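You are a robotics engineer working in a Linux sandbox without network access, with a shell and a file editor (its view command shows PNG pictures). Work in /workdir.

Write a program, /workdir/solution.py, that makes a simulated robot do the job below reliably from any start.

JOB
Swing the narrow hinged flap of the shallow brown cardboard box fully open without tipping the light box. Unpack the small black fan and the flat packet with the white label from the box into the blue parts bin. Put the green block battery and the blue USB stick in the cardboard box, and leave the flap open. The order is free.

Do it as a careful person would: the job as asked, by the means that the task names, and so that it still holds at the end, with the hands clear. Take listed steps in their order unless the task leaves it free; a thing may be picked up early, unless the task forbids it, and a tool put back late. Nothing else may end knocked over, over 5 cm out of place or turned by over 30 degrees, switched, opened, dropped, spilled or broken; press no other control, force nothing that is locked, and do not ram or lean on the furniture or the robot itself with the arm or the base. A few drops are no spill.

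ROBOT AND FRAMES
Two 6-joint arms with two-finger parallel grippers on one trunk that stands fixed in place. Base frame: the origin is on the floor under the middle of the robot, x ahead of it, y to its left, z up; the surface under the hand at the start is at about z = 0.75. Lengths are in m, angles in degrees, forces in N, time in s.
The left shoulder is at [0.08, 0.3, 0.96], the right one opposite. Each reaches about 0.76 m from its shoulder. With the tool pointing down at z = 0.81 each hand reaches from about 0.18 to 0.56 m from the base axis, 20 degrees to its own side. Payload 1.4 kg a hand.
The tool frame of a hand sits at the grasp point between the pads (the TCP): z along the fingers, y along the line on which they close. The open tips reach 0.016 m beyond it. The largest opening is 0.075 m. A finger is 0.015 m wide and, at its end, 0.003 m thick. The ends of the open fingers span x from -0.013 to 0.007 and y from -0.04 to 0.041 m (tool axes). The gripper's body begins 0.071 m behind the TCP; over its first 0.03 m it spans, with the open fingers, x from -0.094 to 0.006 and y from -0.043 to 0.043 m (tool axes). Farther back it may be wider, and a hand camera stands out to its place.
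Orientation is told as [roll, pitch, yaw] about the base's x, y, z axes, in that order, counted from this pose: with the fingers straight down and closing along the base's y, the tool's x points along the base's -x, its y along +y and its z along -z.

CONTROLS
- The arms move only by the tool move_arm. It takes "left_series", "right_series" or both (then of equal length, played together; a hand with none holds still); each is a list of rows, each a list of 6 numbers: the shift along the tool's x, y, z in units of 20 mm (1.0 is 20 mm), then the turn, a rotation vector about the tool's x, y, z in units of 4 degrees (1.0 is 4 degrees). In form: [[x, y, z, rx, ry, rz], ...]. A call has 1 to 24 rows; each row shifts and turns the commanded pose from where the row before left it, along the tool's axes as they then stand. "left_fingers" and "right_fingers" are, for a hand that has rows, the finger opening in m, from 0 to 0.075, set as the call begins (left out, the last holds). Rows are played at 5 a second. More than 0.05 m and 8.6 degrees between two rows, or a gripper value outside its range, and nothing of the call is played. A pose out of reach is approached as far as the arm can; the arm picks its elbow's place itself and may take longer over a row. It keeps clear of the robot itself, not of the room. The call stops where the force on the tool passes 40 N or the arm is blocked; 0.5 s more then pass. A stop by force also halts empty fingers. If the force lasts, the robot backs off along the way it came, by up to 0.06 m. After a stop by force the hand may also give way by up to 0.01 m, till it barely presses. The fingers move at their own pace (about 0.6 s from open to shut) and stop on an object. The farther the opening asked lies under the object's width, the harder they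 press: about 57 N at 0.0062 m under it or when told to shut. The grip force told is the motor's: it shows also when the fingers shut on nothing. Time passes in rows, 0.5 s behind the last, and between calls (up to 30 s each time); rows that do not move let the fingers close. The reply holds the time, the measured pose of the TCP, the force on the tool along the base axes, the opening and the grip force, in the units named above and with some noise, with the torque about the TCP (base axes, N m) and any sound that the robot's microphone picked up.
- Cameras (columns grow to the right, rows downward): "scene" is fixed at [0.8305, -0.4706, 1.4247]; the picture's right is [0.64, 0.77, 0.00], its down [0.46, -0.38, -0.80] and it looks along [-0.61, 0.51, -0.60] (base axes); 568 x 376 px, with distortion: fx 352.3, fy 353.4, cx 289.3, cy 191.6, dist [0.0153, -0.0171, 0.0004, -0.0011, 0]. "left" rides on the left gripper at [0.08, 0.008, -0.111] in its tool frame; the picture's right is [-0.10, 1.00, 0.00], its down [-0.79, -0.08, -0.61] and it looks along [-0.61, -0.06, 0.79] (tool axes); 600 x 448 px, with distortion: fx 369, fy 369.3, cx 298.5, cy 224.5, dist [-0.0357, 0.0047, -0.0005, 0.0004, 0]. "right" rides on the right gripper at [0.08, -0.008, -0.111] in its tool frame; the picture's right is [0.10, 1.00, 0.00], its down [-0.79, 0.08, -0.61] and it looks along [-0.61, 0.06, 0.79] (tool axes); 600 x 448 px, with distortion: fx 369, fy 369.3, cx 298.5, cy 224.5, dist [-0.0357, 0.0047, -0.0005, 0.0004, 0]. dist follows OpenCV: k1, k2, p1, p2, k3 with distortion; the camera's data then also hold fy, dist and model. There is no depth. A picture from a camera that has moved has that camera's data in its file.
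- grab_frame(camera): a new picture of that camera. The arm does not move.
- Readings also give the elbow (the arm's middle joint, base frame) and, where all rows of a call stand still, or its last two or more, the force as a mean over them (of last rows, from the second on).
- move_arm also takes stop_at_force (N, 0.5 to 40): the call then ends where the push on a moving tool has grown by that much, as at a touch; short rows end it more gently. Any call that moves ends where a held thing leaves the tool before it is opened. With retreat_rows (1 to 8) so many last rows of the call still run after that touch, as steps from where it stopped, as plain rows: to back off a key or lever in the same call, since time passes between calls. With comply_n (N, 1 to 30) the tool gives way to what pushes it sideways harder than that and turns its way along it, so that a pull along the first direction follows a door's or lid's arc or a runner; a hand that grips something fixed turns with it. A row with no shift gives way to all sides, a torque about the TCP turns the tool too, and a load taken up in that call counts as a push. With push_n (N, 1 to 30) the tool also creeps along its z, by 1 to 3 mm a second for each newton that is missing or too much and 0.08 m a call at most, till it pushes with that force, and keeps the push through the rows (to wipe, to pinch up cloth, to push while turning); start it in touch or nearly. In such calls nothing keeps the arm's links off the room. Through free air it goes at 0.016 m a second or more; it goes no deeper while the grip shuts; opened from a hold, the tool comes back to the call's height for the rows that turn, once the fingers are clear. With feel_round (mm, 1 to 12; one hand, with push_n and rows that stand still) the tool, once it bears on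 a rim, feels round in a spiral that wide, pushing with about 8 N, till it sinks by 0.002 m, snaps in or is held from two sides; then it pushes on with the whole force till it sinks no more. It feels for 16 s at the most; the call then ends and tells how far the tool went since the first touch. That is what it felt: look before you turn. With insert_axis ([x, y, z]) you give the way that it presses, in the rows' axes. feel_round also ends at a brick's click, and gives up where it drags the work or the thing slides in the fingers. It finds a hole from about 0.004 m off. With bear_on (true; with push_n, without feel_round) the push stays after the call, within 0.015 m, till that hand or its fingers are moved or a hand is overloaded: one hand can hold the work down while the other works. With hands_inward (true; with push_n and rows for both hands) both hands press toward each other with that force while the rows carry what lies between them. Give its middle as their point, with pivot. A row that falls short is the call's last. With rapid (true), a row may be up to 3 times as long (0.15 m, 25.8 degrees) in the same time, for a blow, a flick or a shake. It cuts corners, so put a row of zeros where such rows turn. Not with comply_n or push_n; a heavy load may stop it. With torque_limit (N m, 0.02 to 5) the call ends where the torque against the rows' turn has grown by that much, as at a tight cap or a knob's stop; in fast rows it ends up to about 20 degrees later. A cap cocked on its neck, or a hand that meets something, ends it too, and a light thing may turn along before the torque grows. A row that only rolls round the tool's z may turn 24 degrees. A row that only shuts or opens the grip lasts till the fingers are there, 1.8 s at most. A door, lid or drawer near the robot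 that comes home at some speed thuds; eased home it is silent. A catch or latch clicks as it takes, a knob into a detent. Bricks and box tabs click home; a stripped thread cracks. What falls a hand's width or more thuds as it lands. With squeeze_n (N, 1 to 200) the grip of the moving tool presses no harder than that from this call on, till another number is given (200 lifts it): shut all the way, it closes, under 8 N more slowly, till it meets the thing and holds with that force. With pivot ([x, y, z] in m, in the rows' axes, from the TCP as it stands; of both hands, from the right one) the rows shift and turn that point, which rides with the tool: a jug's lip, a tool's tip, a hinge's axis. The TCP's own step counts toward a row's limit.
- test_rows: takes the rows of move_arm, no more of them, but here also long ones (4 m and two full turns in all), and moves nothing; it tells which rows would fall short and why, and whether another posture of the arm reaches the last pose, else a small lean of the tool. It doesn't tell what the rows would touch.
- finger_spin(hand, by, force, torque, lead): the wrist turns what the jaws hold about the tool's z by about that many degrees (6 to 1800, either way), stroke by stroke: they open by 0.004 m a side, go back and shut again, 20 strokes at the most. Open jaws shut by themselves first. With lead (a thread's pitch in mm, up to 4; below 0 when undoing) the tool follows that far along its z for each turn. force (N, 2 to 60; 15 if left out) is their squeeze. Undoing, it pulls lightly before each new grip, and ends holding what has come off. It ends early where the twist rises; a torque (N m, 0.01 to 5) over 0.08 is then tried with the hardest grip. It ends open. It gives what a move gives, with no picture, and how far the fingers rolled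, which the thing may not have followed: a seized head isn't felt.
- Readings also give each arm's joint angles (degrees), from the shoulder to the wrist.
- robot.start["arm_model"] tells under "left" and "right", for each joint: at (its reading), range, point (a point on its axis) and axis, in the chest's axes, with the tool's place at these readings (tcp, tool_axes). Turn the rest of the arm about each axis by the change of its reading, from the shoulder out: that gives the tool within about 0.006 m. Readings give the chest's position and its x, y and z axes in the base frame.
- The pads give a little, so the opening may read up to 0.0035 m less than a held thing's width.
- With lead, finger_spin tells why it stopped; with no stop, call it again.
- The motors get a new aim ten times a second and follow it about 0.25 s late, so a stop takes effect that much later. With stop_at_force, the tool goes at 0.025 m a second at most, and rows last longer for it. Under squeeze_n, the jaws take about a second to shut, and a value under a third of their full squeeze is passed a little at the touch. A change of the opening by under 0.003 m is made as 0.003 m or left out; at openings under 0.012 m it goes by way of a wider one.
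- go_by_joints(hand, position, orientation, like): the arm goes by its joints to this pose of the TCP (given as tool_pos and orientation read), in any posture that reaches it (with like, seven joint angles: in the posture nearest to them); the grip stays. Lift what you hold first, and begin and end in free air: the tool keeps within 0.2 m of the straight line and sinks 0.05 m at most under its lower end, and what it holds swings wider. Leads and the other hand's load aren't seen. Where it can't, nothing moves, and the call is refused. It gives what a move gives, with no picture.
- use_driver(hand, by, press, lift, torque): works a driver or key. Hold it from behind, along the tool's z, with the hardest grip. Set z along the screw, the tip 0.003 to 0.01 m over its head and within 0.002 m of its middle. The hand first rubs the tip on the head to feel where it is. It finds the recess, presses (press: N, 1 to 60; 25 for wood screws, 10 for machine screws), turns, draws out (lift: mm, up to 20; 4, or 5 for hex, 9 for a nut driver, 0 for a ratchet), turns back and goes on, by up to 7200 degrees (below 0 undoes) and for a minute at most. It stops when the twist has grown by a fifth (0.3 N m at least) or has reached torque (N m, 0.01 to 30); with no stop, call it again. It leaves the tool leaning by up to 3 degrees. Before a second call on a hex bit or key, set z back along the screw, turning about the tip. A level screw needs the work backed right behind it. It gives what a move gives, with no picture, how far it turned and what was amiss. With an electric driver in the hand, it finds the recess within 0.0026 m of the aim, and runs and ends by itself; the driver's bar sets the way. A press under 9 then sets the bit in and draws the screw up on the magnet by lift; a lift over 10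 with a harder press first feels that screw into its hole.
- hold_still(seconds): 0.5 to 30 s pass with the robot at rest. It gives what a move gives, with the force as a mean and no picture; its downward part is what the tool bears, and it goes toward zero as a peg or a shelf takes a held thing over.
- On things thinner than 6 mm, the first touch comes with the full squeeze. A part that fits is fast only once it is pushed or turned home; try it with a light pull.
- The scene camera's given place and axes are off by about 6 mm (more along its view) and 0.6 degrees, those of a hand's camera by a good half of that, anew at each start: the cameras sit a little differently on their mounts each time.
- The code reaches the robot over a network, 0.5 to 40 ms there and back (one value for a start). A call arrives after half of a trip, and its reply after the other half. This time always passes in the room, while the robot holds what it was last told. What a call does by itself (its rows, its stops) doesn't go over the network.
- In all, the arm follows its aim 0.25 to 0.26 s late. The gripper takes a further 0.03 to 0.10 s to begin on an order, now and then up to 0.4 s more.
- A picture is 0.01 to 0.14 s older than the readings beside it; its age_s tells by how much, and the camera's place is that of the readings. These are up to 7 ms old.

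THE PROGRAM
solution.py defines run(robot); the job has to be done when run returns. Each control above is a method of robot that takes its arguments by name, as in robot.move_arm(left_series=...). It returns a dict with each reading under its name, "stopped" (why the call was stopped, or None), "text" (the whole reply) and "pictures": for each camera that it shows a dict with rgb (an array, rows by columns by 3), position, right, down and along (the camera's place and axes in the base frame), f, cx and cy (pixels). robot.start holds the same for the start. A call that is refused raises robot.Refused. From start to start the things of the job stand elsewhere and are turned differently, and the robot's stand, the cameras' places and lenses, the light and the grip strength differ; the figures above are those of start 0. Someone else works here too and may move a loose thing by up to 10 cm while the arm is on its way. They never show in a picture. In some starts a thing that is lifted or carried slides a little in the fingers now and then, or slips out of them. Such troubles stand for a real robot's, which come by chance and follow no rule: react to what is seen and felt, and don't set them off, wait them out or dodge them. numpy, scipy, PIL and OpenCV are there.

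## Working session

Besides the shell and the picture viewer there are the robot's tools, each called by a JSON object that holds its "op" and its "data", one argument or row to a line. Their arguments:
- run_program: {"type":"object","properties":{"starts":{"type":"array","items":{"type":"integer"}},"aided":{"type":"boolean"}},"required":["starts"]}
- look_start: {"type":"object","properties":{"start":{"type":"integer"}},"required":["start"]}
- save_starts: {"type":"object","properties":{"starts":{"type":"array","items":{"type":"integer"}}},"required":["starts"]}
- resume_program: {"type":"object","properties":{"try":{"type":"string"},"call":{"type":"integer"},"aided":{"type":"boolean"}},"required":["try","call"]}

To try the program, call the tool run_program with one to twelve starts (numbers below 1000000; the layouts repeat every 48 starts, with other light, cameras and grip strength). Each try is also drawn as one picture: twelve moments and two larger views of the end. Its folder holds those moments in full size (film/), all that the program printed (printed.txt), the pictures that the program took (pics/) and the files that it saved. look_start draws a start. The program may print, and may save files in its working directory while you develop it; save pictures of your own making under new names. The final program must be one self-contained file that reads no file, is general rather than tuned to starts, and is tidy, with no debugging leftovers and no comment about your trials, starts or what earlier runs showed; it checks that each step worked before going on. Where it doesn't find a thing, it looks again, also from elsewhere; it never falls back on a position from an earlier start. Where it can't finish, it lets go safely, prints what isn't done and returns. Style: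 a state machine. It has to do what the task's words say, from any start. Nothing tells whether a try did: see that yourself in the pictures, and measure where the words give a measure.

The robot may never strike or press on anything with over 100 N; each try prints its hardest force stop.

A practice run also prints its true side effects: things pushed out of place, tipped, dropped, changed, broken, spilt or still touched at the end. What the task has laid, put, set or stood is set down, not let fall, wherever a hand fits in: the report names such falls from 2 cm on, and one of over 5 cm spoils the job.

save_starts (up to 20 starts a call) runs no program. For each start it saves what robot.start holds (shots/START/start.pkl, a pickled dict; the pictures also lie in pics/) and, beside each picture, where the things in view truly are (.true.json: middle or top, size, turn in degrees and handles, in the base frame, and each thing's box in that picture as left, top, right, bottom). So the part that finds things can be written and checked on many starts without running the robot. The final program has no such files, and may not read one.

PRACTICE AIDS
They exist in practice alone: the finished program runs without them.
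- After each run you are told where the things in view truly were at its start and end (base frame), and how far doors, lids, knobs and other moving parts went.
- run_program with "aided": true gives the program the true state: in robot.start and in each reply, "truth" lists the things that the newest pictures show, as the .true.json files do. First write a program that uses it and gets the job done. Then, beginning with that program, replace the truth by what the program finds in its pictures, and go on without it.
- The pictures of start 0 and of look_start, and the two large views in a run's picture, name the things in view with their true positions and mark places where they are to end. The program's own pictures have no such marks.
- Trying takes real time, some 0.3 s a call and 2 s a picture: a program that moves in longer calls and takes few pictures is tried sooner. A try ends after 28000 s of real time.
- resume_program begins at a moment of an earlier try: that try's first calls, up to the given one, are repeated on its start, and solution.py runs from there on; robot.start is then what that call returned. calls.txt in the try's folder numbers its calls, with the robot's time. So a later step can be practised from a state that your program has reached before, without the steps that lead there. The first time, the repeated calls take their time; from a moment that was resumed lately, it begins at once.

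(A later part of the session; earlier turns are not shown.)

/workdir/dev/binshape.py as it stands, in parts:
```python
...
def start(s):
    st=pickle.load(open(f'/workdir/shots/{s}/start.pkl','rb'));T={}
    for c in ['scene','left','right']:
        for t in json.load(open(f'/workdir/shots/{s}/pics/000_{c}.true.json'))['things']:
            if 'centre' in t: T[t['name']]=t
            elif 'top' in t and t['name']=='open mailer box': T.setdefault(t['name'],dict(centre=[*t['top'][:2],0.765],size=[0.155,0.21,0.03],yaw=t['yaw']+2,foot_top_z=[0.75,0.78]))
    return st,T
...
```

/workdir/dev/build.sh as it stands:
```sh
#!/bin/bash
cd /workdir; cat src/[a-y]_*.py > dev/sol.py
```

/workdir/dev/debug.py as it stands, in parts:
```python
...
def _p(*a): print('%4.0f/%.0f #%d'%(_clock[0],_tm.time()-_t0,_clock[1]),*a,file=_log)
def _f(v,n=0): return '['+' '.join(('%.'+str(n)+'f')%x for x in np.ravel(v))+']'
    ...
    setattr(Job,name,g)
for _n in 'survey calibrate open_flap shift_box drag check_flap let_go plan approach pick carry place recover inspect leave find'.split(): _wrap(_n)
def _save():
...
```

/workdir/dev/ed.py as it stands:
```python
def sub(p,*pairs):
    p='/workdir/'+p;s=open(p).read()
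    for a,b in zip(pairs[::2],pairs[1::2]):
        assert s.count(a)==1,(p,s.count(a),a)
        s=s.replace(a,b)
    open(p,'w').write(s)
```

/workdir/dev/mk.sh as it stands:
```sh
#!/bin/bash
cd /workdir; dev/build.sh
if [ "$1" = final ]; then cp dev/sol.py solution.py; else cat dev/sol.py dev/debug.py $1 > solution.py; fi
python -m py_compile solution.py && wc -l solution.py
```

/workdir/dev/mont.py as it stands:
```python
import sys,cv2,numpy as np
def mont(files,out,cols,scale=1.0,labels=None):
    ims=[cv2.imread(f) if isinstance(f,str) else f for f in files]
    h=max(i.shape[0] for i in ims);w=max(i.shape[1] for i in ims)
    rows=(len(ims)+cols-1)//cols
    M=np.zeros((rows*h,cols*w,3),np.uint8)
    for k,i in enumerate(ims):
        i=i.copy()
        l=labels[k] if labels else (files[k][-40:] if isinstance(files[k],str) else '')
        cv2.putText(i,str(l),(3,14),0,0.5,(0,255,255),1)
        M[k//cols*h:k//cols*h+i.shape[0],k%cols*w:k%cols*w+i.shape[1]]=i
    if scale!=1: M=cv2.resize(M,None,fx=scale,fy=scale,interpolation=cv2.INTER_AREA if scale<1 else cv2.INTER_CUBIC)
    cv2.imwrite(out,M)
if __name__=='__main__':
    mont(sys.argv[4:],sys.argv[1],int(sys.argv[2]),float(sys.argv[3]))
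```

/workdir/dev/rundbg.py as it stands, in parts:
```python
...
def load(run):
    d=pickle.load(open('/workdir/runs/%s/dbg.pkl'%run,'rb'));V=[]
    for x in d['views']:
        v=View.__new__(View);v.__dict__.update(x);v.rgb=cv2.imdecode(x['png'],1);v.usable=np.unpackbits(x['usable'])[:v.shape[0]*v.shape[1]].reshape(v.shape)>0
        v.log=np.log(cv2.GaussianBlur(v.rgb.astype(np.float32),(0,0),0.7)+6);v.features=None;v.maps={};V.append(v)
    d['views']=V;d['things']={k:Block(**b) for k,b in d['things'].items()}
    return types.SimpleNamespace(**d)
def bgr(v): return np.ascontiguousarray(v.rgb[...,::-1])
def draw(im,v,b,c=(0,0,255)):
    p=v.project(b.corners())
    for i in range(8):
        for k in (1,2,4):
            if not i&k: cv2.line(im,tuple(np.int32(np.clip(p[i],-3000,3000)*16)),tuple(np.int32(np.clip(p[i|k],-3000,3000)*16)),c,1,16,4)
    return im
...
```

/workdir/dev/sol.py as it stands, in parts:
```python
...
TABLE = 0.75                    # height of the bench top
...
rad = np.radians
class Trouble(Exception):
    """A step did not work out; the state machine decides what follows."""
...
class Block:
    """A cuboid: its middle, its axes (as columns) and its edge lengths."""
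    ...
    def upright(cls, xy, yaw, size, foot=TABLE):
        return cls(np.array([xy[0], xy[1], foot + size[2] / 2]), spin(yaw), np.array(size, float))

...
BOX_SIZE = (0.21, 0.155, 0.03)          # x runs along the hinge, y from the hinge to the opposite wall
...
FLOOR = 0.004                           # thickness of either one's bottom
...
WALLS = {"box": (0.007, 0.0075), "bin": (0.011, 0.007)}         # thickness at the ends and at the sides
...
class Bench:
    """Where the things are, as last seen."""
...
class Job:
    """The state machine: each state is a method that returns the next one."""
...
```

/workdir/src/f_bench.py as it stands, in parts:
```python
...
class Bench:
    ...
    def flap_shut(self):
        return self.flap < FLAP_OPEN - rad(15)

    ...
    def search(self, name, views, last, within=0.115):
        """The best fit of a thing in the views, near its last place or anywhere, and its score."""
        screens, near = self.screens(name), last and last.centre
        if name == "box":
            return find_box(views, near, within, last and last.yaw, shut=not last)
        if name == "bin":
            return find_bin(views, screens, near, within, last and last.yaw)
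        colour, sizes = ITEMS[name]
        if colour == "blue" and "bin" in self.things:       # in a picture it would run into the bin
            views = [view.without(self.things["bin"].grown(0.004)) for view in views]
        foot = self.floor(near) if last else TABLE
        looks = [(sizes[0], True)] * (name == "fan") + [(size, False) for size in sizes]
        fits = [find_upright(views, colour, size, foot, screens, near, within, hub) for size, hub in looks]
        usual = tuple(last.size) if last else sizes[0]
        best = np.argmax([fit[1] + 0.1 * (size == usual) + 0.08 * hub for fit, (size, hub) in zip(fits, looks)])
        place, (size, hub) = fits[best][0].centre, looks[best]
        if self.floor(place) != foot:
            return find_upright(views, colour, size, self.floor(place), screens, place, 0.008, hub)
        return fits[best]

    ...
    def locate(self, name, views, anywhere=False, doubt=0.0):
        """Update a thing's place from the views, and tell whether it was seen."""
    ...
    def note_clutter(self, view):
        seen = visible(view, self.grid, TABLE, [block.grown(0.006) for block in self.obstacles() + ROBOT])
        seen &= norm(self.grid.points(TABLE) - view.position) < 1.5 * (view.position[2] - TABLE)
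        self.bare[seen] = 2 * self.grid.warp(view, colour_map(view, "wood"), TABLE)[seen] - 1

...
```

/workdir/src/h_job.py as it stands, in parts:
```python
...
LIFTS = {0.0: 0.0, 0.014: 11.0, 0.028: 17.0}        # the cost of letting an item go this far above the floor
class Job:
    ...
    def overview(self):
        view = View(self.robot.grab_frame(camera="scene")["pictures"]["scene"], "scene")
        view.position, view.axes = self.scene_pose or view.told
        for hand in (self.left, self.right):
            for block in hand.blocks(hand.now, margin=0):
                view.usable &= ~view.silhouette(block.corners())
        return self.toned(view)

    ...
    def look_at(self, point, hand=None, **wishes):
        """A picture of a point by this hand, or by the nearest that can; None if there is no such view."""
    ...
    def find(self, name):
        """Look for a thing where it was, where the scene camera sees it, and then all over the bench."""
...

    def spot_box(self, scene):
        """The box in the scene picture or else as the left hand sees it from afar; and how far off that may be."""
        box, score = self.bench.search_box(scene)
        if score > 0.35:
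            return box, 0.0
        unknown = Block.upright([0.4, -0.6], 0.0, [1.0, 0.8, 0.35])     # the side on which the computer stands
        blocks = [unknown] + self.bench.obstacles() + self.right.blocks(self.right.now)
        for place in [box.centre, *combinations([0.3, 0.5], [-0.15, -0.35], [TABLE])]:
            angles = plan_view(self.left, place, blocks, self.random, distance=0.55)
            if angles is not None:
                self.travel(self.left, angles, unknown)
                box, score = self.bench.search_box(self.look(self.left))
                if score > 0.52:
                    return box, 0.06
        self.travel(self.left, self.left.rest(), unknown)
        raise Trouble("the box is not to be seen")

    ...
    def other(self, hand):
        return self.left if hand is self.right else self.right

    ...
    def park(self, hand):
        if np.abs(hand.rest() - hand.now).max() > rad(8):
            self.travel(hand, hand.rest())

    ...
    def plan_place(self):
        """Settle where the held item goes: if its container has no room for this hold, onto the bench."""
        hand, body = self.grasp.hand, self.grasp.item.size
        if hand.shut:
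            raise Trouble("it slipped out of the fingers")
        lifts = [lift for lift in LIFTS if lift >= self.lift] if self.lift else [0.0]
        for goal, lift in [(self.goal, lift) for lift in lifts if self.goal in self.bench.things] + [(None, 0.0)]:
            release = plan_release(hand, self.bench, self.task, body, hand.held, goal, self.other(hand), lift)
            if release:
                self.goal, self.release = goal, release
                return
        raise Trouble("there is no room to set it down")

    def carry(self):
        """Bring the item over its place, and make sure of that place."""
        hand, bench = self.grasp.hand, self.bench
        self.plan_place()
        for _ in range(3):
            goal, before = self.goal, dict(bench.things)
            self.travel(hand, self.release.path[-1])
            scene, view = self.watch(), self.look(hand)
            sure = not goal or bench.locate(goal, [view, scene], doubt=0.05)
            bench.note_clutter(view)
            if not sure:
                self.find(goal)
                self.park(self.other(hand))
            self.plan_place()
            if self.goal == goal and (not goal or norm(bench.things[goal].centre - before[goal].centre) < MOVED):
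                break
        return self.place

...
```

```bash
cd /workdir && export OMP_NUM_THREADS=1 && python - <<'E'
import sys;sys.path.insert(0,'dev')
from ed import sub
sub('src/h_job.py',
'''            sure = not goal or bench.locate(goal, [view, scene], doubt=0.05)
            bench.note_clutter(view)
            if not sure:
                self.find(goal)
                self.park(self.other(hand))
''','''            if goal and not bench.locate(goal, [view, scene], doubt=0.05):
                self.confirm(goal)
                self.park(self.other(hand))
            bench.note_clutter(view)
''',
'''    def spot_box(self, scene):''','''    def confirm(self, name):
        """Make sure of a container's place: in the scene picture with the hands away, and from several sides."""
        for hand in (self.left, self.right):
            self.park(hand)
        views = [self.overview()]
        for anywhere in (False, False, True):
            unlike = [view.angles for view in views[1:]]
            views += filter(None, [self.look_at(self.bench.things[name].centre, distance=0.36, unlike=unlike)])
            if self.bench.locate(name, views, anywhere):
                return
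        raise Trouble(f"the {name} is not to be seen")

    def spot_box(self, scene):''',
'''        lifts = [lift for lift in LIFTS if lift >= self.lift] if self.lift else [0.0]
        for goal, lift in [(self.goal, lift) for lift in lifts if self.goal in self.bench.things] + [(None, 0.0)]:
''','''        lifts = [lift for lift in LIFTS if lift >= self.lift] if self.lift else [0.0]
        for goal, lift in [(self.goal, lift) for lift in lifts if self.goal] + [(None, 0.0)]:
''')
sub('src/f_bench.py','shut=not last)','shut=self.flap_shut() and not last)')
E
sed -i "s/inspect leave find'/inspect leave find confirm'/" dev/debug.py
grep -n -B22 -A22 "TROUBLE it met" runs/034_start217/log.txt | cut -c1-150
```

```text
479- 638/1312 #217     play r 2 [487 -10 769] miss [0.6 0.4 1.7] w17.3 F [-6 -4 2] {'right_fingers': 0.0, 'squeeze_n': 30}
480- 641/1318 #218     play r 12 [487 -11 871] miss [0.2 -1.3 -6.0] w17.3 F [0 2 -0] 
481- 641/1318 #218 CARRY stick
482- 646/1327 #219     play r 20 [511 -110 860] miss [1.2 1.3 -7.8] w17.3 F [-4 -2 -0] 
483- 650/1335 #220     play r 20 [606 -186 876] miss [0.4 0.7 -5.9] w17.3 F [5 1 0] 
484- 650/1336 #221     view 76 scene
485- 650/1337 #221   see battery [76] 0.25 [630 -88 772] yaw 94 [26 18 45]  moved [60 86]
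486- 650/1337 #221   stay battery [76] -0.00 [570 -174 776] yaw -13 [26 18 45]  moved [-0 -0]
487- 650/1338 #221   see bin [76] 0.78 [498 232 812] yaw 115 [235 148 125]  moved [0 0]
488- 650/1339 #221   see box [76] 0.24 [610 -170 765] yaw 6 [210 155 30]  moved [4 2]
489- 650/1341 #221   see fan [76] 0.37 [421 211 780] yaw 114 [60 25 60]  moved [-80 22]
490- 650/1343 #221   stay fan [76] 0.02 [496 198 766] yaw 133 [60 60 25]  moved [-5 9]
491- 650/1343 #221   see packet [76] 0.78 [480 293 760] yaw 27 [55 45 12]  moved [-0 -0]
492- 650/1352 #222     view 77 right
493- 650/1353 #222   see box [77, 76] 0.29 [602 -199 765] yaw 7 [210 155 30]  moved [-4 -27]
494- 650/1353 #222   stay box [77, 76] 0.28 [599 -172 765] yaw 7 [210 155 30]  moved [-7 0]
495- 650/1354 #222   release cost 7.1 [627 -153 758]
496- 650/1354 #222 PLACE stick
497- 661/1365 #223     play r 19 [559 -192 861] miss [-2.3 -0.6 -5.6] w17.3 F [-10 -2 -3] 
498- 666/1373 #224     play r 19 [608 -159 875] miss [-2.6 -0.7 -8.7] w17.3 F [0 0 -1] 
499- 668/1378 #225     play r 11 [623 -155 821] miss [0.2 0.5 6.8] w17.3 F [-1 1 1] 
500- 671/1382 #226     play r 9 [637 -150 805] miss [12.0 4.7 17.8] w17.3 F [-12 -3 1] 
501: 671/1382 #226 TROUBLE it met something on the way down
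502- 671/1382 #226 RECOVER stick
503- 676/1390 #228     play r 14 [631 -152 929] miss [0.3 0.6 -0.7] w17.3 F [11 4 2] 
504- 676/1390 #228 CARRY stick
505- 678/1394 #229     play r 6 [613 -159 887] miss [1.9 -0.1 3.1] w17.3 F [2 1 2] 
506- 678/1396 #230     view 78 scene
507- 678/1396 #230   see battery [78] 0.20 [677 -149 776] yaw 132 [26 18 45]  moved [107 24]
508- 678/1396 #230   stay battery [78] -0.00 [570 -174 776] yaw -13 [26 18 45]  moved [-0 -0]
509- 678/1397 #230   see bin [78] 0.76 [498 232 812] yaw 115 [235 148 125]  moved [0 0]
510- 678/1398 #230   see box [78] 0.20 [610 -170 765] yaw 6 [210 155 30]  moved [11 2]
511- 678/1399 #230   see fan [78] 0.37 [424 205 780] yaw 114 [60 25 60]  moved [-77 16]
512- 678/1400 #230   stay fan [78] 0.02 [496 198 766] yaw 133 [60 60 25]  moved [-5 9]
513- 678/1400 #230   see packet [78] 0.80 [480 293 760] yaw 27 [55 45 12]  moved [-0 -0]
514- 678/1407 #231     view 79 right
515- 678/1408 #231   see box [79, 78] 0.41 [600 -188 765] yaw 6 [210 155 30]  moved [1 -16]
516- 678/1408 #231   stay box [79, 78] 0.36 [599 -179 765] yaw 6 [210 155 30]  moved [0 -7]
517- 678/1409 #231   release cost 6.5 [615 -192 758]
518- 678/1409 #231 PLACE stick
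519- 688/1418 #232     play r 20 [557 -195 868] miss [-1.8 0.8 -4.6] w17.3 F [6 2 1] 
520- 693/1426 #233     play r 20 [599 -193 884] miss [0.3 0.4 2.6] w17.3 F [3 1 -0] 
521- 695/1430 #234     play r 10 [610 -193 814] miss [-0.4 -1.9 1.3] w17.3 F [-1 1 1] 
522- 698/1433 #235     play r 8 [610 -189 782] miss [-2.3 2.0 -3.1] w17.3 F [-4 -1 2] 
523- 700/1437 #236     play r 9 [613 -189 774] miss [0.6 2.3 1.5] w17.3 F [-9 -2 1] 
```

```bash
cd /workdir && export OMP_NUM_THREADS=1 && dev/build.sh && grep -E "cal |  box \[|plan (left|right)|see box|TROUBLE|see battery \[[0-9]+\] 0.[5-9]" runs/034_start217/log.txt | cut -c1-130 | awk 'NR<8 || NR>24' | head -60; python - <<'E'
import sys;sys.path.insert(0,'/workdir/dev')
from rundbg import *
d=load('034_start217')
true=Block.upright([0.61,-0.183],rad(7),BOX_SIZE);bat=Block.upright([0.58,-0.173],rad(38),(0.026,0.018,0.045),TABLE+FLOOR)
ims=[]
for k in (76,77,79,len(d.views)-1):
    v=d.views[k];im=bgr(v).copy();im[~v.usable]//=2;draw(im,v,true,(0,255,0));draw(im,v,bat,(0,255,255));ims.append(cv2.resize(im,(600,420)))
mont(ims,'/workdir/v/a.png',2,1,[76,77,79,0])
E
```

```text
  15/39 #5   see battery [1] 0.62 [416 -11 763] yaw 137 [45 18 26]  
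  93/227 #43   cal left [0.2 0.2 0.1 2.8 -0.3 2.3] [0.0 0.6 0.9] mount [-0.5 -0.2 0.1]
  93/227 #43   cal right [0.1 -0.4 1.1 3.0 -1.5 1.5] [-0.0 -0.6 1.4] mount [1.2 -1.8 2.9]
  93/227 #43   box [601 -180 765] 2.0 cpu 25.9
 122/261 #45   see box [18] 0.44 [600 -179 765] yaw 1 [210 155 30]  moved [-1 1]
 132/279 #49   see box [19, 20] 0.41 [606 -180 765] yaw 2 [210 155 30]  moved [6 -1]
 154/321 #57   see box [21] 0.59 [596 -190 765] yaw 7 [210 155 30]  moved [-4 -11]
 428/920 #145   see box [49] 0.59 [607 -172 765] yaw 7 [210 155 30]  moved [0 1]
 441/960 #149   plan left -> bin cost 9.2 lean 30 roll 41 open 75 cpu 14.3
 458/981 #152   see box [52] 0.59 [607 -172 765] yaw 7 [210 155 30]  moved [0 1]
 489/1036 #162   see battery [55] 0.61 [417 -11 763] yaw 137 [45 18 26]  moved [0 0]
 489/1040 #162   see box [55] 0.61 [607 -172 765] yaw 7 [210 155 30]  moved [0 1]
 499/1064 #165   see battery [57] 0.61 [417 -11 763] yaw 137 [45 18 26]  moved [0 0]
 499/1066 #165   see box [57] 0.61 [607 -172 765] yaw 7 [210 155 30]  moved [0 1]
 526/1110 #177   plan right -> box cost 1.0 lean 0 roll -94 open 44 cpu 1.3
 540/1129 #181   see box [62] 0.57 [607 -172 765] yaw 7 [210 155 30]  moved [0 1]
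 540/1140 #182   see battery [63] 0.76 [418 -32 772] yaw 132 [26 18 45]  moved [1 -21]
 540/1145 #182   plan right -> box cost 1.5 lean 0 roll -6 open 52 cpu 1.7
 556/1158 #185   see box [64] 0.53 [607 -172 765] yaw 7 [210 155 30]  moved [0 1]
 556/1169 #186   see battery [65] 0.91 [422 -33 772] yaw 129 [26 18 45]  moved [4 -1]
 565/1179 #188   see battery [66] 0.93 [422 -33 772] yaw 129 [26 18 45]  moved [-1 -0]
 583/1206 #195   see box [67] 0.32 [610 -171 765] yaw 7 [210 155 30]  moved [3 2]
 583/1217 #196   see box [68, 67] 0.39 [599 -188 765] yaw 7 [210 155 30]  moved [-8 -15]
 591/1225 #198   see box [69] 0.24 [610 -170 765] yaw 6 [210 155 30]  moved [11 18]
 591/1241 #199   see box [70, 69] 0.42 [600 -186 765] yaw 7 [210 155 30]  moved [1 2]
 613/1266 #208   see box [71, 72] 0.63 [600 -185 765] yaw 6 [210 155 30]  moved [0 1]
 613/1267 #208   see battery [71] 0.87 [570 -174 776] yaw 38 [26 18 45]  moved [2 0]
 613/1269 #208   plan right -> box cost 2.7 lean 0 roll -99 open 44 cpu 1.9
 621/1280 #211   see battery [73] 0.62 [577 -162 776] yaw 42 [26 18 45]  moved [7 12]
 621/1281 #211   see box [73] 0.53 [606 -172 765] yaw 7 [210 155 30]  moved [6 14]
 650/1339 #221   see box [76] 0.24 [610 -170 765] yaw 6 [210 155 30]  moved [4 2]
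 650/1353 #222   see box [77, 76] 0.29 [602 -199 765] yaw 7 [210 155 30]  moved [-4 -27]
 671/1382 #226 TROUBLE it met something on the way down
 678/1398 #230   see box [78] 0.20 [610 -170 765] yaw 6 [210 155 30]  moved [11 2]
 678/1408 #231   see box [79, 78] 0.41 [600 -188 765] yaw 6 [210 155 30]  moved [1 -16]
 705/1448 #241   see box [80, 81] 0.31 [601 -171 765] yaw 7 [210 155 30]  moved [2 8]
 715/1463 #244   see box [82] 0.69 [596 -188 765] yaw 7 [210 155 30]  moved [-3 -9]
 715/1463 #244   see battery [82] 0.83 [566 -174 776] yaw 33 [26 18 45]  moved [-4 -1]
```

View /workdir/v/a.png

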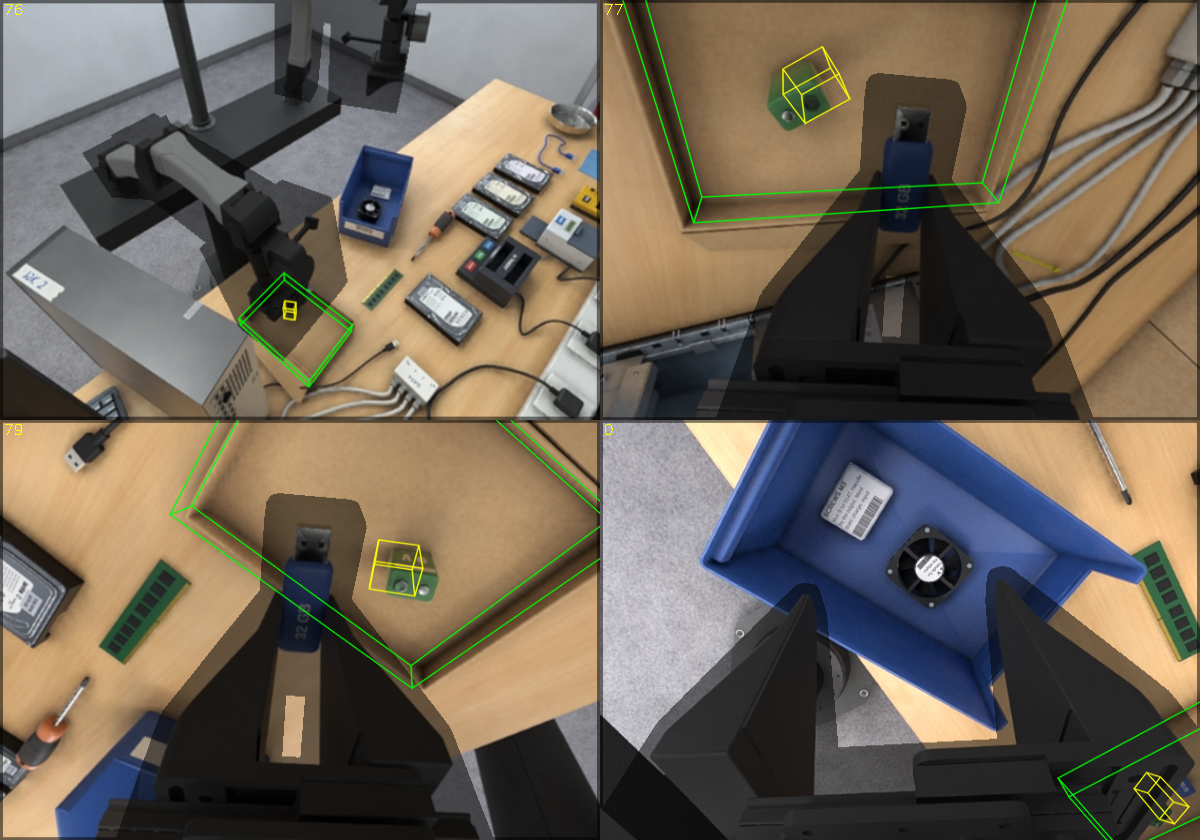

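```bash
cd /workdir && export OMP_NUM_THREADS=1 && python - <<'E'
import sys;sys.path.insert(0,'/workdir/dev')
from rundbg import *
d=load('034_start217')
for kw,o in d.moves:
    if 659<o['clock']<700:
        print('%.0f'%o['clock'],len(kw.get('right_series',[])),o['right_tool_pos'],o['right_orientation'],o['right_joint angles'],o['right_contact_force'],o['right_torque'],o['right_elbow'],{k:v for k,v in o.items() if not k.startswith(('left','right','chest','clock')) and v})
print([ (j['range']) for j in d.start['arm_model']['right']['joints']] if 'joints' in d.start['arm_model']['right'] else d.start['arm_model']['right'])
E
grep -n -E "^ *22[4-8] " runs/034_start217/calls.txt | cut -c1-200; ls runs/034_start217/film
```

```text
661 19 [0.5745, -0.1858, 0.8619] [-1.9, -16.5, 23.8] [13.0, 59.7, 0.0, 41.4, 62.3, 88.8, -10.4] [-10.1, -2.3, -3.1] [-0.03, -0.07, -0.05] [0.3021, -0.2442, 1.093] {}
666 19 [0.6227, -0.1496, 0.8782] [-15.5, 5.1, 127.5] [19.0, 59.6, 0.0, 41.5, 62.6, 89.8, -109.2] [0.4, 0.4, -0.9] [-0.02, 0.0, -0.07] [0.2943, -0.219, 1.0941] {}
668 11 [0.6374, -0.1453, 0.8251] [-17.1, 5.3, 127.6] [18.8, 64.3, 0.0, 45.1, 52.7, 89.3, -109.5] [-0.6, 0.6, 0.8] [-0.04, 0.04, -0.03] [0.3041, -0.2171, 1.0739] {}
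671 9 [0.6511, -0.1408, 0.8079] [-15.9, 4.7, 127.8] [18.7, 75.9, 0.0, 25.6, 61.9, 89.1, -109.7] [-11.6, -3.4, 1.4] [0.05, 0.01, -0.03] [0.321, -0.212, 1.024] {}
676 14 [0.6442, -0.1427, 0.9355] [-25.0, 8.9, 126.9] [19.0, 53.6, 0.0, 44.1, 55.9, 90.3, -109.9] [11.4, 3.7, 1.9] [-0.01, 0.06, 0.04] [0.28, -0.2241, 1.117] {}
678 6 [0.6271, -0.1491, 0.8906] [-17.7, 5.4, 127.3] [18.8, 58.0, 0.0, 42.5, 61.1, 89.4, -109.3] [1.9, 0.7, 1.5] [-0.01, 0.02, 0.03] [0.2909, -0.2209, 1.0998] {}
688 20 [0.5725, -0.1885, 0.8681] [-1.3, -15.2, 23.7] [12.7, 61.7, 0.0, 36.0, 67.1, 88.4, -10.7] [5.6, 1.8, 0.7] [-0.05, 0.05, 0.02] [0.3062, -0.245, 1.085] {}
693 20 [0.6119, -0.1879, 0.8878] [13.5, 1.9, -81.6] [6.3, 64.8, 0.0, 28.1, 73.7, 87.7, 88.4] [3.0, 0.8, -0.3] [0.02, 0.05, 0.01] [0.317, -0.272, 1.072] {}
695 10 [0.6236, -0.1879, 0.8176] [13.8, 2.0, -81.9] [6.2, 68.0, 0.0, 37.9, 60.4, 87.6, 88.6] [-1.3, 1.0, 1.1] [-0.07, 0.02, 0.05] [0.3229, -0.2711, 1.059] {}
698 8 [0.6244, -0.1834, 0.7853] [13.2, 2.1, -81.8] [6.6, 71.3, 0.0, 38.6, 56.9, 87.6, 88.9] [-3.7, -1.3, 2.2] [0.01, 0.04, 0.01] [0.328, -0.2691, 1.0451] {}
700 9 [0.6273, -0.1831, 0.778] [13.8, 2.1, -81.7] [6.6, 71.9, 0.0, 39.2, 55.1, 87.6, 88.9] [-9.2, -1.7, 1.0] [0.02, 0.02, 0.02] [0.3289, -0.2691, 1.0421] {}
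{'at': [-0.3, 26.68, 0.0, 93.22, 59.72, 89.63, -0.33], 'range': [[-148.0, 173.0], [-88.0, 118.0], [0.0, 0.0], [2.0, 175.0], [-88.0, 88.0], [2.0, 178.0], [-118.0, 118.0]], 'point': [[0.06, -0.3, -0.0409], [0.08, -0.3001, 0.0], [0.08, -0.3001, 0.0], [0.1985, -0.3007, 0.2359], [0.4408, -0.302, 0.1658], [0.4808, -0.3022, 0.092], [0.4415, -0.3018, 0.0565]], 'axis': [[0.0, 0.0, 1.0], [0.0052, 1.0, 0.0], [0.0, 0.0, 0.0], [0.0052, 1.0, 0.0], [0.0052, 1.0, 0.0], [-1.0, 0.0052, -0.0065], [0.0066, 0.0065, -1.0]], 'slides': [False, False, False, False, False, False, False], 'tcp': [0.3984, -0.3009, -0.0748], 'tool_axes': [[-1.0, -0.0005, -0.0066], [-0.0005, 1.0, 0.0065], [0.0066, 0.0065, -1.0]]}
224:224 665.7 s move_arm
225:225 668.4 s move_arm
226:226 670.7 s move_arm
227:227 672.2 s hold_still
228:228 675.5 s move_arm
00_0s.png
01_38s.png
02_93s.png
03_148s.png
04_206s.png
05_271s.png
06_363s.png
07_458s.png
08_521s.png
09_583s.png
10_650s.png
11_739s.png
```

```bash
cd /workdir && cat > dev/x_binshift.py <<'E'
_carry_x=Job.carry;_done_x=set();_rx=np.random.default_rng(_os.getpid());_unsure=[False]
def _carry_shift(s):
    if s.goal and s.task not in _done_x:
        _done_x.add(s.task);a=_rx.uniform(0,2*np.pi);b=s.bench.things[s.goal];d=_rx.uniform(0.05,0.09)*np.array([np.cos(a),np.sin(a),0])
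        if s.task in('fan','battery'):
            s.bench.things[s.goal]=replace(b,centre=b.centre+d);_p('FAKE',s.goal,_f(d*1000));_unsure[0]=True
    return _carry_x(s)
Job.carry=_carry_shift
_locate_x=Bench.locate;_notice_x=Bench.notice_move
def _locate_unsure(s,name,views,anywhere=False,doubt=0.0):
    if doubt==0.05 and _unsure[0]:
        _unsure[0]=False;_p('UNSURE');return False
    return _locate_x(s,name,views,anywhere,doubt)
Bench.locate=_locate_unsure
Bench.notice_move=lambda s,name,views: False if _unsure[0] and name in WALLS else _notice_x(s,name,views)
E
dev/mk.sh dev/x_binshift.py
```

```text
2063 solution.py
```

{"op": "run_program", "data": {
  "starts": [223,224,225,227,218,215]
}}

```text
start 223: the program ran to its end; ended at 548 s after 219 calls; force stops 0; side effects: none; picture: runs/035_start223/film.png
truly, at the start (base frame, m): mailer flap middle [0.48, -0.283, 0.784], turned to 190.0 degrees (shut 190.0, open 0.0); spare case fan middle [0.456, -0.267, 0.766], turned -88.0 degrees; blue parts bin middle [0.354, 0.255, 0.812], turned -112.0 degrees; screw packet middle [0.465, -0.205, 0.76], turned 0.0 degrees; block battery middle [0.346, 0.057, 0.774], turned 166.0 degrees; open mailer box top [0.465, -0.225, 0.754], turned -90.0 degrees; usb stick middle [0.372, -0.03, 0.754], turned 24.0 degrees; open mailer box middle [0.465, -0.225, 0.765], turned -88.0 degrees; usb plug middle [0.494, -0.383, 0.754], turned -155.0 degrees; cross screwdriver middle [0.535, 0.195, 0.765], turned -86.0 degrees; open desktop computer middle [0.407, -0.498, 0.919], turned -161.0 degrees; usb lead middle [0.58, -0.238, 0.768]; hard drive middle [0.592, 0.355, 0.76], turned -89.0 degrees; grey network lead middle [0.618, -0.296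, 0.755]; grey network lead middle [0.641, -0.308, 0.756]; dock clone button middle [0.659, 0.265, 0.777], slid to -0.0 (shut 0.0, open 0.002)
truly, at the end (base frame, m): mailer flap middle [0.481, -0.321, 0.77], turned to 0.2 degrees (shut 190.0, open 0.0); spare case fan middle [0.296, 0.278, 0.766], turned -111.0 degrees; blue parts bin middle [0.354, 0.255, 0.812], turned -112.0 degrees; screw packet middle [0.355, 0.256, 0.76], turned -20.0 degrees; block battery middle [0.403, -0.228, 0.778], turned 92.0 degrees; open mailer box top [0.464, -0.223, 0.754], turned -90.0 degrees; usb stick middle [0.499, -0.221, 0.758], turned 31.0 degrees; open mailer box middle [0.464, -0.223, 0.765], turned -88.0 degrees; open desktop computer middle [0.407, -0.498, 0.919], turned -161.0 degrees; usb plug middle [0.464, -0.411, 0.758], turned -178.0 degrees; usb lead middle [0.576, -0.286, 0.762]; keyboard and mouse receiver middle [0.581, -0.461, 1.039], turned -161.0 degrees; hard drive middle [0.592, 0.355, 0.76], turned -89.0 degrees; hard drive middle [0.593, 0.484, 0.76], turned -91.0 degrees; grey network lead middle [0.618, -0.296, 0.755]; cross screwdriver middle [0.535, 0.195, 0.765], turned -86.0 degrees
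truly, parts that move: mailer flap turns from 190 (shut) to 0 (open) degrees: 190 at the start, -0 to 190 on the way, 0.2 at the end; dock clone button slides from 0 (shut) to 2 (open) mm: -0 at the start, -0 to -0 on the way, -0 at the end; dock erase button slides from 0 (shut) to 2 (open) mm: -0 at the start, -0 to -0 on the way, -0 at the end; dock test button slides from 0 (shut) to 2 (open) mm: -0 at the start, -0 to -0 on the way, -0 at the end
done

start 224: the program ran to its end; ended at 651 s after 234 calls; force stops 0; side effects: none; picture: runs/035_start224/film.png
truly, at the start (base frame, m): mailer flap middle [0.53, -0.233, 0.784], turned to 190.0 degrees (shut 190.0, open 0.0); spare case fan middle [0.506, -0.217, 0.766], turned -88.0 degrees; blue parts bin middle [0.428, 0.178, 0.812], turned 176.0 degrees; screw packet middle [0.515, -0.155, 0.76], turned 0.0 degrees; block battery middle [0.312, 0.072, 0.774], turned -95.0 degrees; open mailer box top [0.515, -0.175, 0.754], turned -90.0 degrees; usb stick middle [0.467, 0.003, 0.754], turned -59.0 degrees; open desktop computer middle [0.457, -0.448, 0.919], turned -161.0 degrees; usb plug middle [0.544, -0.333, 0.754], turned -155.0 degrees; open mailer box middle [0.515, -0.175, 0.765], turned -88.0 degrees; hard drive middle [0.32, -0.458, 1.009], turned -161.0 degrees; cross screwdriver middle [0.585, 0.245, 0.765], turned -86.0 degrees; usb lead middle [0.63, -0.188, 0.768]; hard drive middle [0.642, 0.405, 0.76], turned -89.0 degrees; keyboard and mouse receiver middle [0.631, -0.411, 1.039], turned -161.0 degrees; grey network lead middle [0.668, -0.246, 0.755]
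truly, at the end (base frame, m): mailer flap middle [0.533, -0.273, 0.77], turned to 0.4 degrees (shut 190.0, open 0.0); spare case fan middle [0.423, 0.11, 0.766], turned 85.0 degrees; blue parts bin middle [0.428, 0.178, 0.812], turned 176.0 degrees; screw packet middle [0.432, 0.219, 0.76], turned 175.0 degrees; block battery middle [0.47, -0.178, 0.778], turned -145.0 degrees; open mailer box top [0.516, -0.175, 0.754], turned -90.0 degrees; usb stick middle [0.559, -0.172, 0.758], turned -88.0 degrees; hard drive middle [0.32, -0.458, 1.009], turned -161.0 degrees; open desktop computer middle [0.457, -0.448, 0.919], turned -161.0 degrees; open mailer box middle [0.516, -0.175, 0.765], turned -88.0 degrees; usb plug middle [0.515, -0.361, 0.757], turned -178.0 degrees; keyboard and mouse receiver middle [0.631, -0.411, 1.039], turned -161.0 degrees; usb lead middle [0.626, -0.236, 0.762]; cross screwdriver middle [0.585, 0.245, 0.765], turned -86.0 degrees; grey network lead middle [0.668, -0.246, 0.755]; hard drive middle [0.642, 0.405, 0.76], turned -89.0 degrees
truly, parts that move: mailer flap turns from 190 (shut) to 0 (open) degrees: 190 at the start, -0 to 190 on the way, 0.4 at the end; dock erase button slides from 0 (shut) to 2 (open) mm: -0 at the start, -0 to -0 on the way, -0 at the end; dock clone button slides from 0 (shut) to 2 (open) mm: -0 at the start, -0 to -0 on the way, -0 at the end; dock test button slides from 0 (shut) to 2 (open) mm: -0 at the start, -0 to -0 on the way, -0 at the end
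done

start 225: the program ran to its end; ended at 565 s after 220 calls; force stops 0; side effects: none; picture: runs/035_start225/film.png
truly, at the start (base frame, m): mailer flap middle [0.58, -0.183, 0.784], turned to 190.0 degrees (shut 190.0, open 0.0); spare case fan middle [0.556, -0.167, 0.766], turned -88.0 degrees; blue parts bin middle [0.457, 0.314, 0.812], turned -120.0 degrees; screw packet middle [0.565, -0.105, 0.76], turned 0.0 degrees; block battery middle [0.411, 0.083, 0.774], turned -14.0 degrees; open mailer box top [0.565, -0.125, 0.754], turned -90.0 degrees; usb stick middle [0.49, 0.031, 0.754], turned -146.0 degrees; open desktop computer middle [0.507, -0.398, 0.919], turned -161.0 degrees; hard drive middle [0.37, -0.408, 1.009], turned -161.0 degrees; usb plug middle [0.594, -0.283, 0.754], turned -155.0 degrees; ctrl key middle [0.419, -0.521, 0.767], slid to -0.0 (shut 0.0, open 0.003); shift key middle [0.437, -0.533, 0.768], slid to -0.0 (shut 0.0, open 0.003); caps key middle [0.456, -0.53, 0.769], slid to -0.0 (shut 0.0, open 0.003); tab key middle [0.475, -0.529, 0.77], slid to -0.0 (shut 0.0, open 0.003); grave key middle [0.494, -0.527, 0.771], slid to -0.0 (shut 0.0, open 0.003); fn key middle [0.417, -0.545, 0.767], slid to -0.0 (shut 0.0, open 0.003)
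truly, at the end (base frame, m): mailer flap middle [0.589, -0.224, 0.771], turned to 1.7 degrees (shut 190.0, open 0.0); spare case fan middle [0.399, 0.345, 0.766], turned -32.0 degrees; blue parts bin middle [0.457, 0.314, 0.812], turned -120.0 degrees; screw packet middle [0.481, 0.266, 0.76], turned -121.0 degrees; block battery middle [0.511, -0.13, 0.778], turned 152.0 degrees; open mailer box top [0.572, -0.126, 0.754], turned -90.0 degrees; usb stick middle [0.594, -0.132, 0.758], turned -148.0 degrees; hard drive middle [0.37, -0.408, 1.009], turned -161.0 degrees; disc tray middle [0.354, -0.411, 0.844], slid to 0.0 (shut 0.0, open 0.09); open desktop computer middle [0.507, -0.398, 0.919], turned -161.0 degrees; usb plug middle [0.565, -0.31, 0.758], turned -179.0 degrees; ctrl key middle [0.419, -0.521, 0.767], slid to -0.0 (shut 0.0, open 0.003); open mailer box middle [0.572, -0.126, 0.765], turned -88.0 degrees; shift key middle [0.437, -0.533, 0.768], slid to -0.0 (shut 0.0, open 0.003); fn key middle [0.417, -0.545, 0.767], slid to -0.0 (shut 0.0, open 0.003); caps key middle [0.456, -0.53, 0.769], slid to -0.0 (shut 0.0, open 0.003)
truly, parts that move: mailer flap turns from 190 (shut) to 0 (open) degrees: 190 at the start, -0 to 190 on the way, 1.7 at the end; ctrl key slides from 0 (shut) to 3 (open) mm: -0 at the start, -0 to -0 on the way, -0 at the end; shift key slides from 0 (shut) to 3 (open) mm: -0 at the start, -0 to -0 on the way, -0 at the end; caps key slides from 0 (shut) to 3 (open) mm: -0 at the start, -0 to -0 on the way, -0 at the end; tab key slides from 0 (shut) to 3 (open) mm: -0 at the start, -0 to -0 on the way, -0 at the end; grave key slides from 0 (shut) to 3 (open) mm: -0 at the start, -0 to -0 on the way, -0 at the end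; fn key slides from 0 (shut) to 3 (open) mm: -0 at the start, -0 to -0 on the way, -0 at the end; dock erase button slides from 0 (shut) to 2 (open) mm: -0 at the start, -0 to -0 on the way, -0 at the end
done

start 227: the program ran to its end; ended at 605 s after 235 calls; force stops 0; side effects: none; picture: runs/035_start227/film.png
truly, at the start (base frame, m): mailer flap middle [0.53, -0.233, 0.784], turned to 190.0 degrees (shut 190.0, open 0.0); spare case fan middle [0.506, -0.217, 0.766], turned -88.0 degrees; blue parts bin middle [0.415, 0.246, 0.812], turned 16.0 degrees; screw packet middle [0.515, -0.155, 0.76], turned 0.0 degrees; block battery middle [0.422, -0.029, 0.774], turned 38.0 degrees; open mailer box top [0.515, -0.175, 0.754], turned -90.0 degrees; usb stick middle [0.476, -0.005, 0.754], turned -96.0 degrees; open desktop computer middle [0.457, -0.448, 0.919], turned -161.0 degrees; usb plug middle [0.544, -0.333, 0.754], turned -155.0 degrees; open mailer box middle [0.515, -0.175, 0.765], turned -88.0 degrees; cross screwdriver middle [0.585, 0.245, 0.765], turned -86.0 degrees; usb lead middle [0.63, -0.188, 0.768]; hard drive middle [0.642, 0.405, 0.76], turned -89.0 degrees; keyboard and mouse receiver middle [0.631, -0.411, 1.039], turned -161.0 degrees; grave key middle [0.444, -0.577, 0.771], slid to -0.0 (shut 0.0, open 0.003); caps key middle [0.406, -0.58, 0.769], slid to -0.0 (shut 0.0, open 0.003)
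truly, at the end (base frame, m): mailer flap middle [0.532, -0.273, 0.77], turned to 0.4 degrees (shut 190.0, open 0.0); spare case fan middle [0.397, 0.305, 0.766], turned 16.0 degrees; blue parts bin middle [0.415, 0.246, 0.812], turned 16.0 degrees; screw packet middle [0.429, 0.202, 0.76], turned -164.0 degrees; block battery middle [0.454, -0.179, 0.778], turned -89.0 degrees; open mailer box top [0.516, -0.175, 0.754], turned -90.0 degrees; usb stick middle [0.536, -0.181, 0.758], turned -149.0 degrees; open desktop computer middle [0.457, -0.448, 0.919], turned -161.0 degrees; open mailer box middle [0.516, -0.175, 0.765], turned -88.0 degrees; usb plug middle [0.514, -0.362, 0.757], turned -178.0 degrees; keyboard and mouse receiver middle [0.631, -0.411, 1.039], turned -161.0 degrees; usb lead middle [0.626, -0.237, 0.762]; shift key middle [0.387, -0.583, 0.768], slid to -0.0 (shut 0.0, open 0.003); caps key middle [0.406, -0.58, 0.769], slid to -0.0 (shut 0.0, open 0.003); tab key middle [0.425, -0.579, 0.77], slid to -0.0 (shut 0.0, open 0.003); fn key middle [0.367, -0.595, 0.767], slid to -0.0 (shut 0.0, open 0.003)
truly, parts that move: mailer flap turns from 190 (shut) to 0 (open) degrees: 190 at the start, -0 to 190 on the way, 0.4 at the end; grave key slides from 0 (shut) to 3 (open) mm: -0 at the start, -0 to -0 on the way, -0 at the end; caps key slides from 0 (shut) to 3 (open) mm: -0 at the start, -0 to -0 on the way, -0 at the end; tab key slides from 0 (shut) to 3 (open) mm: -0 at the start, -0 to -0 on the way, -0 at the end; shift key slides from 0 (shut) to 3 (open) mm: -0 at the start, -0 to -0 on the way, -0 at the end; fn key slides from 0 (shut) to 3 (open) mm: -0 at the start, -0 to -0 on the way, -0 at the end; dock erase button slides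 from 0 (shut) to 2 (open) mm: -0 at the start, -0 to -0 on the way, -0 at the end; dock test button slides from 0 (shut) to 2 (open) mm: -0 at the start, -0 to -0 on the way, -0 at the end
fan: the right hand was stopped: stopped in row 7 (right hand): the held thing left the tool; the commanded pose is now the measured one
done

start 218: the program ran to its end; ended at 570 s after 221 calls; force stops 0; side effects: none; picture: runs/035_start218/film.png
truly, at the start (base frame, m): mailer flap middle [0.48, -0.183, 0.784], turned to 190.0 degrees (shut 190.0, open 0.0); spare case fan middle [0.456, -0.167, 0.766], turned -88.0 degrees; blue parts bin middle [0.361, 0.231, 0.812], turned 159.0 degrees; screw packet middle [0.465, -0.105, 0.76], turned 0.0 degrees; block battery middle [0.374, 0.035, 0.774], turned -89.0 degrees; open mailer box top [0.465, -0.125, 0.754], turned -90.0 degrees; usb stick middle [0.338, 0.019, 0.754], turned -81.0 degrees; disc tray middle [0.254, -0.411, 0.844], slid to 0.0 (shut 0.0, open 0.09); open desktop computer middle [0.407, -0.398, 0.919], turned -161.0 degrees; cross screwdriver middle [0.535, 0.295, 0.765], turned -86.0 degrees; usb plug middle [0.494, -0.283, 0.754], turned -155.0 degrees; open mailer box middle [0.465, -0.125, 0.765], turned -88.0 degrees; hard drive middle [0.592, 0.455, 0.76], turned -89.0 degrees; dock test button middle [0.659, 0.32, 0.777], slid to -0.0 (shut 0.0, open 0.002); dock erase button middle [0.659, 0.275, 0.777], slid to -0.0 (shut 0.0, open 0.002); dock clone button middle [0.659, 0.365, 0.777], slid to -0.0 (shut 0.0, open 0.002)
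truly, at the end (base frame, m): mailer flap middle [0.482, -0.223, 0.77], turned to 0.4 degrees (shut 190.0, open 0.0); spare case fan middle [0.385, 0.323, 0.766], turned 66.0 degrees; blue parts bin middle [0.365, 0.268, 0.812], turned 159.0 degrees; screw packet middle [0.344, 0.223, 0.76], turned -111.0 degrees; block battery middle [0.406, -0.115, 0.778], turned 1.0 degrees; open mailer box top [0.466, -0.125, 0.754], turned -90.0 degrees; usb stick middle [0.476, -0.133, 0.758], turned -119.0 degrees; open desktop computer middle [0.407, -0.398, 0.919], turned -161.0 degrees; disc tray middle [0.254, -0.411, 0.844], slid to 0.0 (shut 0.0, open 0.09); open mailer box middle [0.466, -0.125, 0.765], turned -88.0 degrees; keyboard and mouse receiver middle [0.581, -0.361, 1.039], turned -161.0 degrees; usb lead middle [0.576, -0.187, 0.762]; cross screwdriver middle [0.535, 0.295, 0.765], turned -86.0 degrees; grey network lead middle [0.618, -0.196, 0.755]; hard drive middle [0.592, 0.455, 0.76], turned -89.0 degrees; grey network lead middle [0.641, -0.208, 0.756]
truly, parts that move: mailer flap turns from 190 (shut) to 0 (open) degrees: 190 at the start, -0 to 190 on the way, 0.4 at the end; disc tray slides from 0 (shut) to 90 (open) mm: 0 at the start, 0 to 0 on the way, 0 at the end; dock test button slides from 0 (shut) to 2 (open) mm: -0 at the start, -0 to -0 on the way, -0 at the end; dock erase button slides from 0 (shut) to 2 (open) mm: -0 at the start, -0 to -0 on the way, -0 at the end; dock clone button slides from 0 (shut) to 2 (open) mm: -0 at the start, -0 to -0 on the way, -0 at the end
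done

start 215: the program ran to its end; ended at 455 s after 184 calls; force stops 0; side effects: none; picture: runs/035_start215/film.png
truly, at the start (base frame, m): mailer flap middle [0.246, -0.504, 0.784], turned to 190.0 degrees (shut 190.0, open 0.0); spare case fan middle [0.24, -0.476, 0.766], turned -133.0 degrees; blue parts bin middle [0.525, -0.036, 0.812], turned -59.0 degrees; screw packet middle [0.29, -0.438, 0.76], turned -45.0 degrees; block battery middle [0.292, -0.163, 0.774], turned 42.0 degrees; open mailer box top [0.276, -0.453, 0.754], turned -135.0 degrees; usb stick middle [0.414, -0.232, 0.754], turned -139.0 degrees; usb plug middle [0.185, -0.585, 0.754], turned 160.0 degrees; open desktop computer middle [0.041, -0.605, 0.919], turned 154.0 degrees; open mailer box middle [0.276, -0.453, 0.765], turned -133.0 degrees; usb lead middle [0.348, -0.543, 0.768]; memory module middle [-0.01, -0.602, 1.001], turned 154.0 degrees; grey network lead middle [0.333, -0.611, 0.755]; keyboard and mouse receiver middle [0.191, -0.702, 1.039], turned 154.0 degrees; grey network lead middle [0.342, -0.635, 0.756]; grey network lead middle [0.336, -0.669, 0.757]
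truly, at the end (base frame, m): mailer flap middle [0.216, -0.551, 0.77], turned to 1.2 degrees (shut 190.0, open 0.0); spare case fan middle [0.469, -0.066, 0.766], turned -151.0 degrees; blue parts bin middle [0.525, -0.036, 0.812], turned -59.0 degrees; screw packet middle [0.525, 0.001, 0.76], turned -149.0 degrees; block battery middle [0.275, -0.468, 0.778], turned 115.0 degrees; open mailer box top [0.261, -0.462, 0.754], turned -127.0 degrees; usb stick middle [0.237, -0.419, 0.758], turned 56.0 degrees; open mailer box middle [0.261, -0.462, 0.765], turned -125.0 degrees; usb lead middle [0.314, -0.58, 0.762]; grey network lead middle [0.333, -0.611, 0.755]; usb plug middle [0.149, -0.582, 0.757], turned 129.0 degrees; keyboard and mouse receiver middle [0.191, -0.702, 1.039], turned 154.0 degrees; open desktop computer middle [0.041, -0.605, 0.919], turned 154.0 degrees; grey network lead middle [0.342, -0.635, 0.756]; far usb plug middle [0.478, -0.501, 0.754], turned 31.0 degrees; memory module middle [0.474, -0.361, 0.752], turned -43.0 degrees
truly, parts that move: mailer flap turns from 190 (shut) to 0 (open) degrees: 190 at the start, -0 to 190 on the way, 1.2 at the end; dock erase button slides from 0 (shut) to 2 (open) mm: -0 at the start, -0 to -0 on the way, -0 at the end; dock clone button slides from 0 (shut) to 2 (open) mm: -0 at the start, -0 to -0 on the way, -0 at the end; dock test button slides from 0 (shut) to 2 (open) mm: -0 at the start, -0 to -0 on the way, -0 at the end
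done
```

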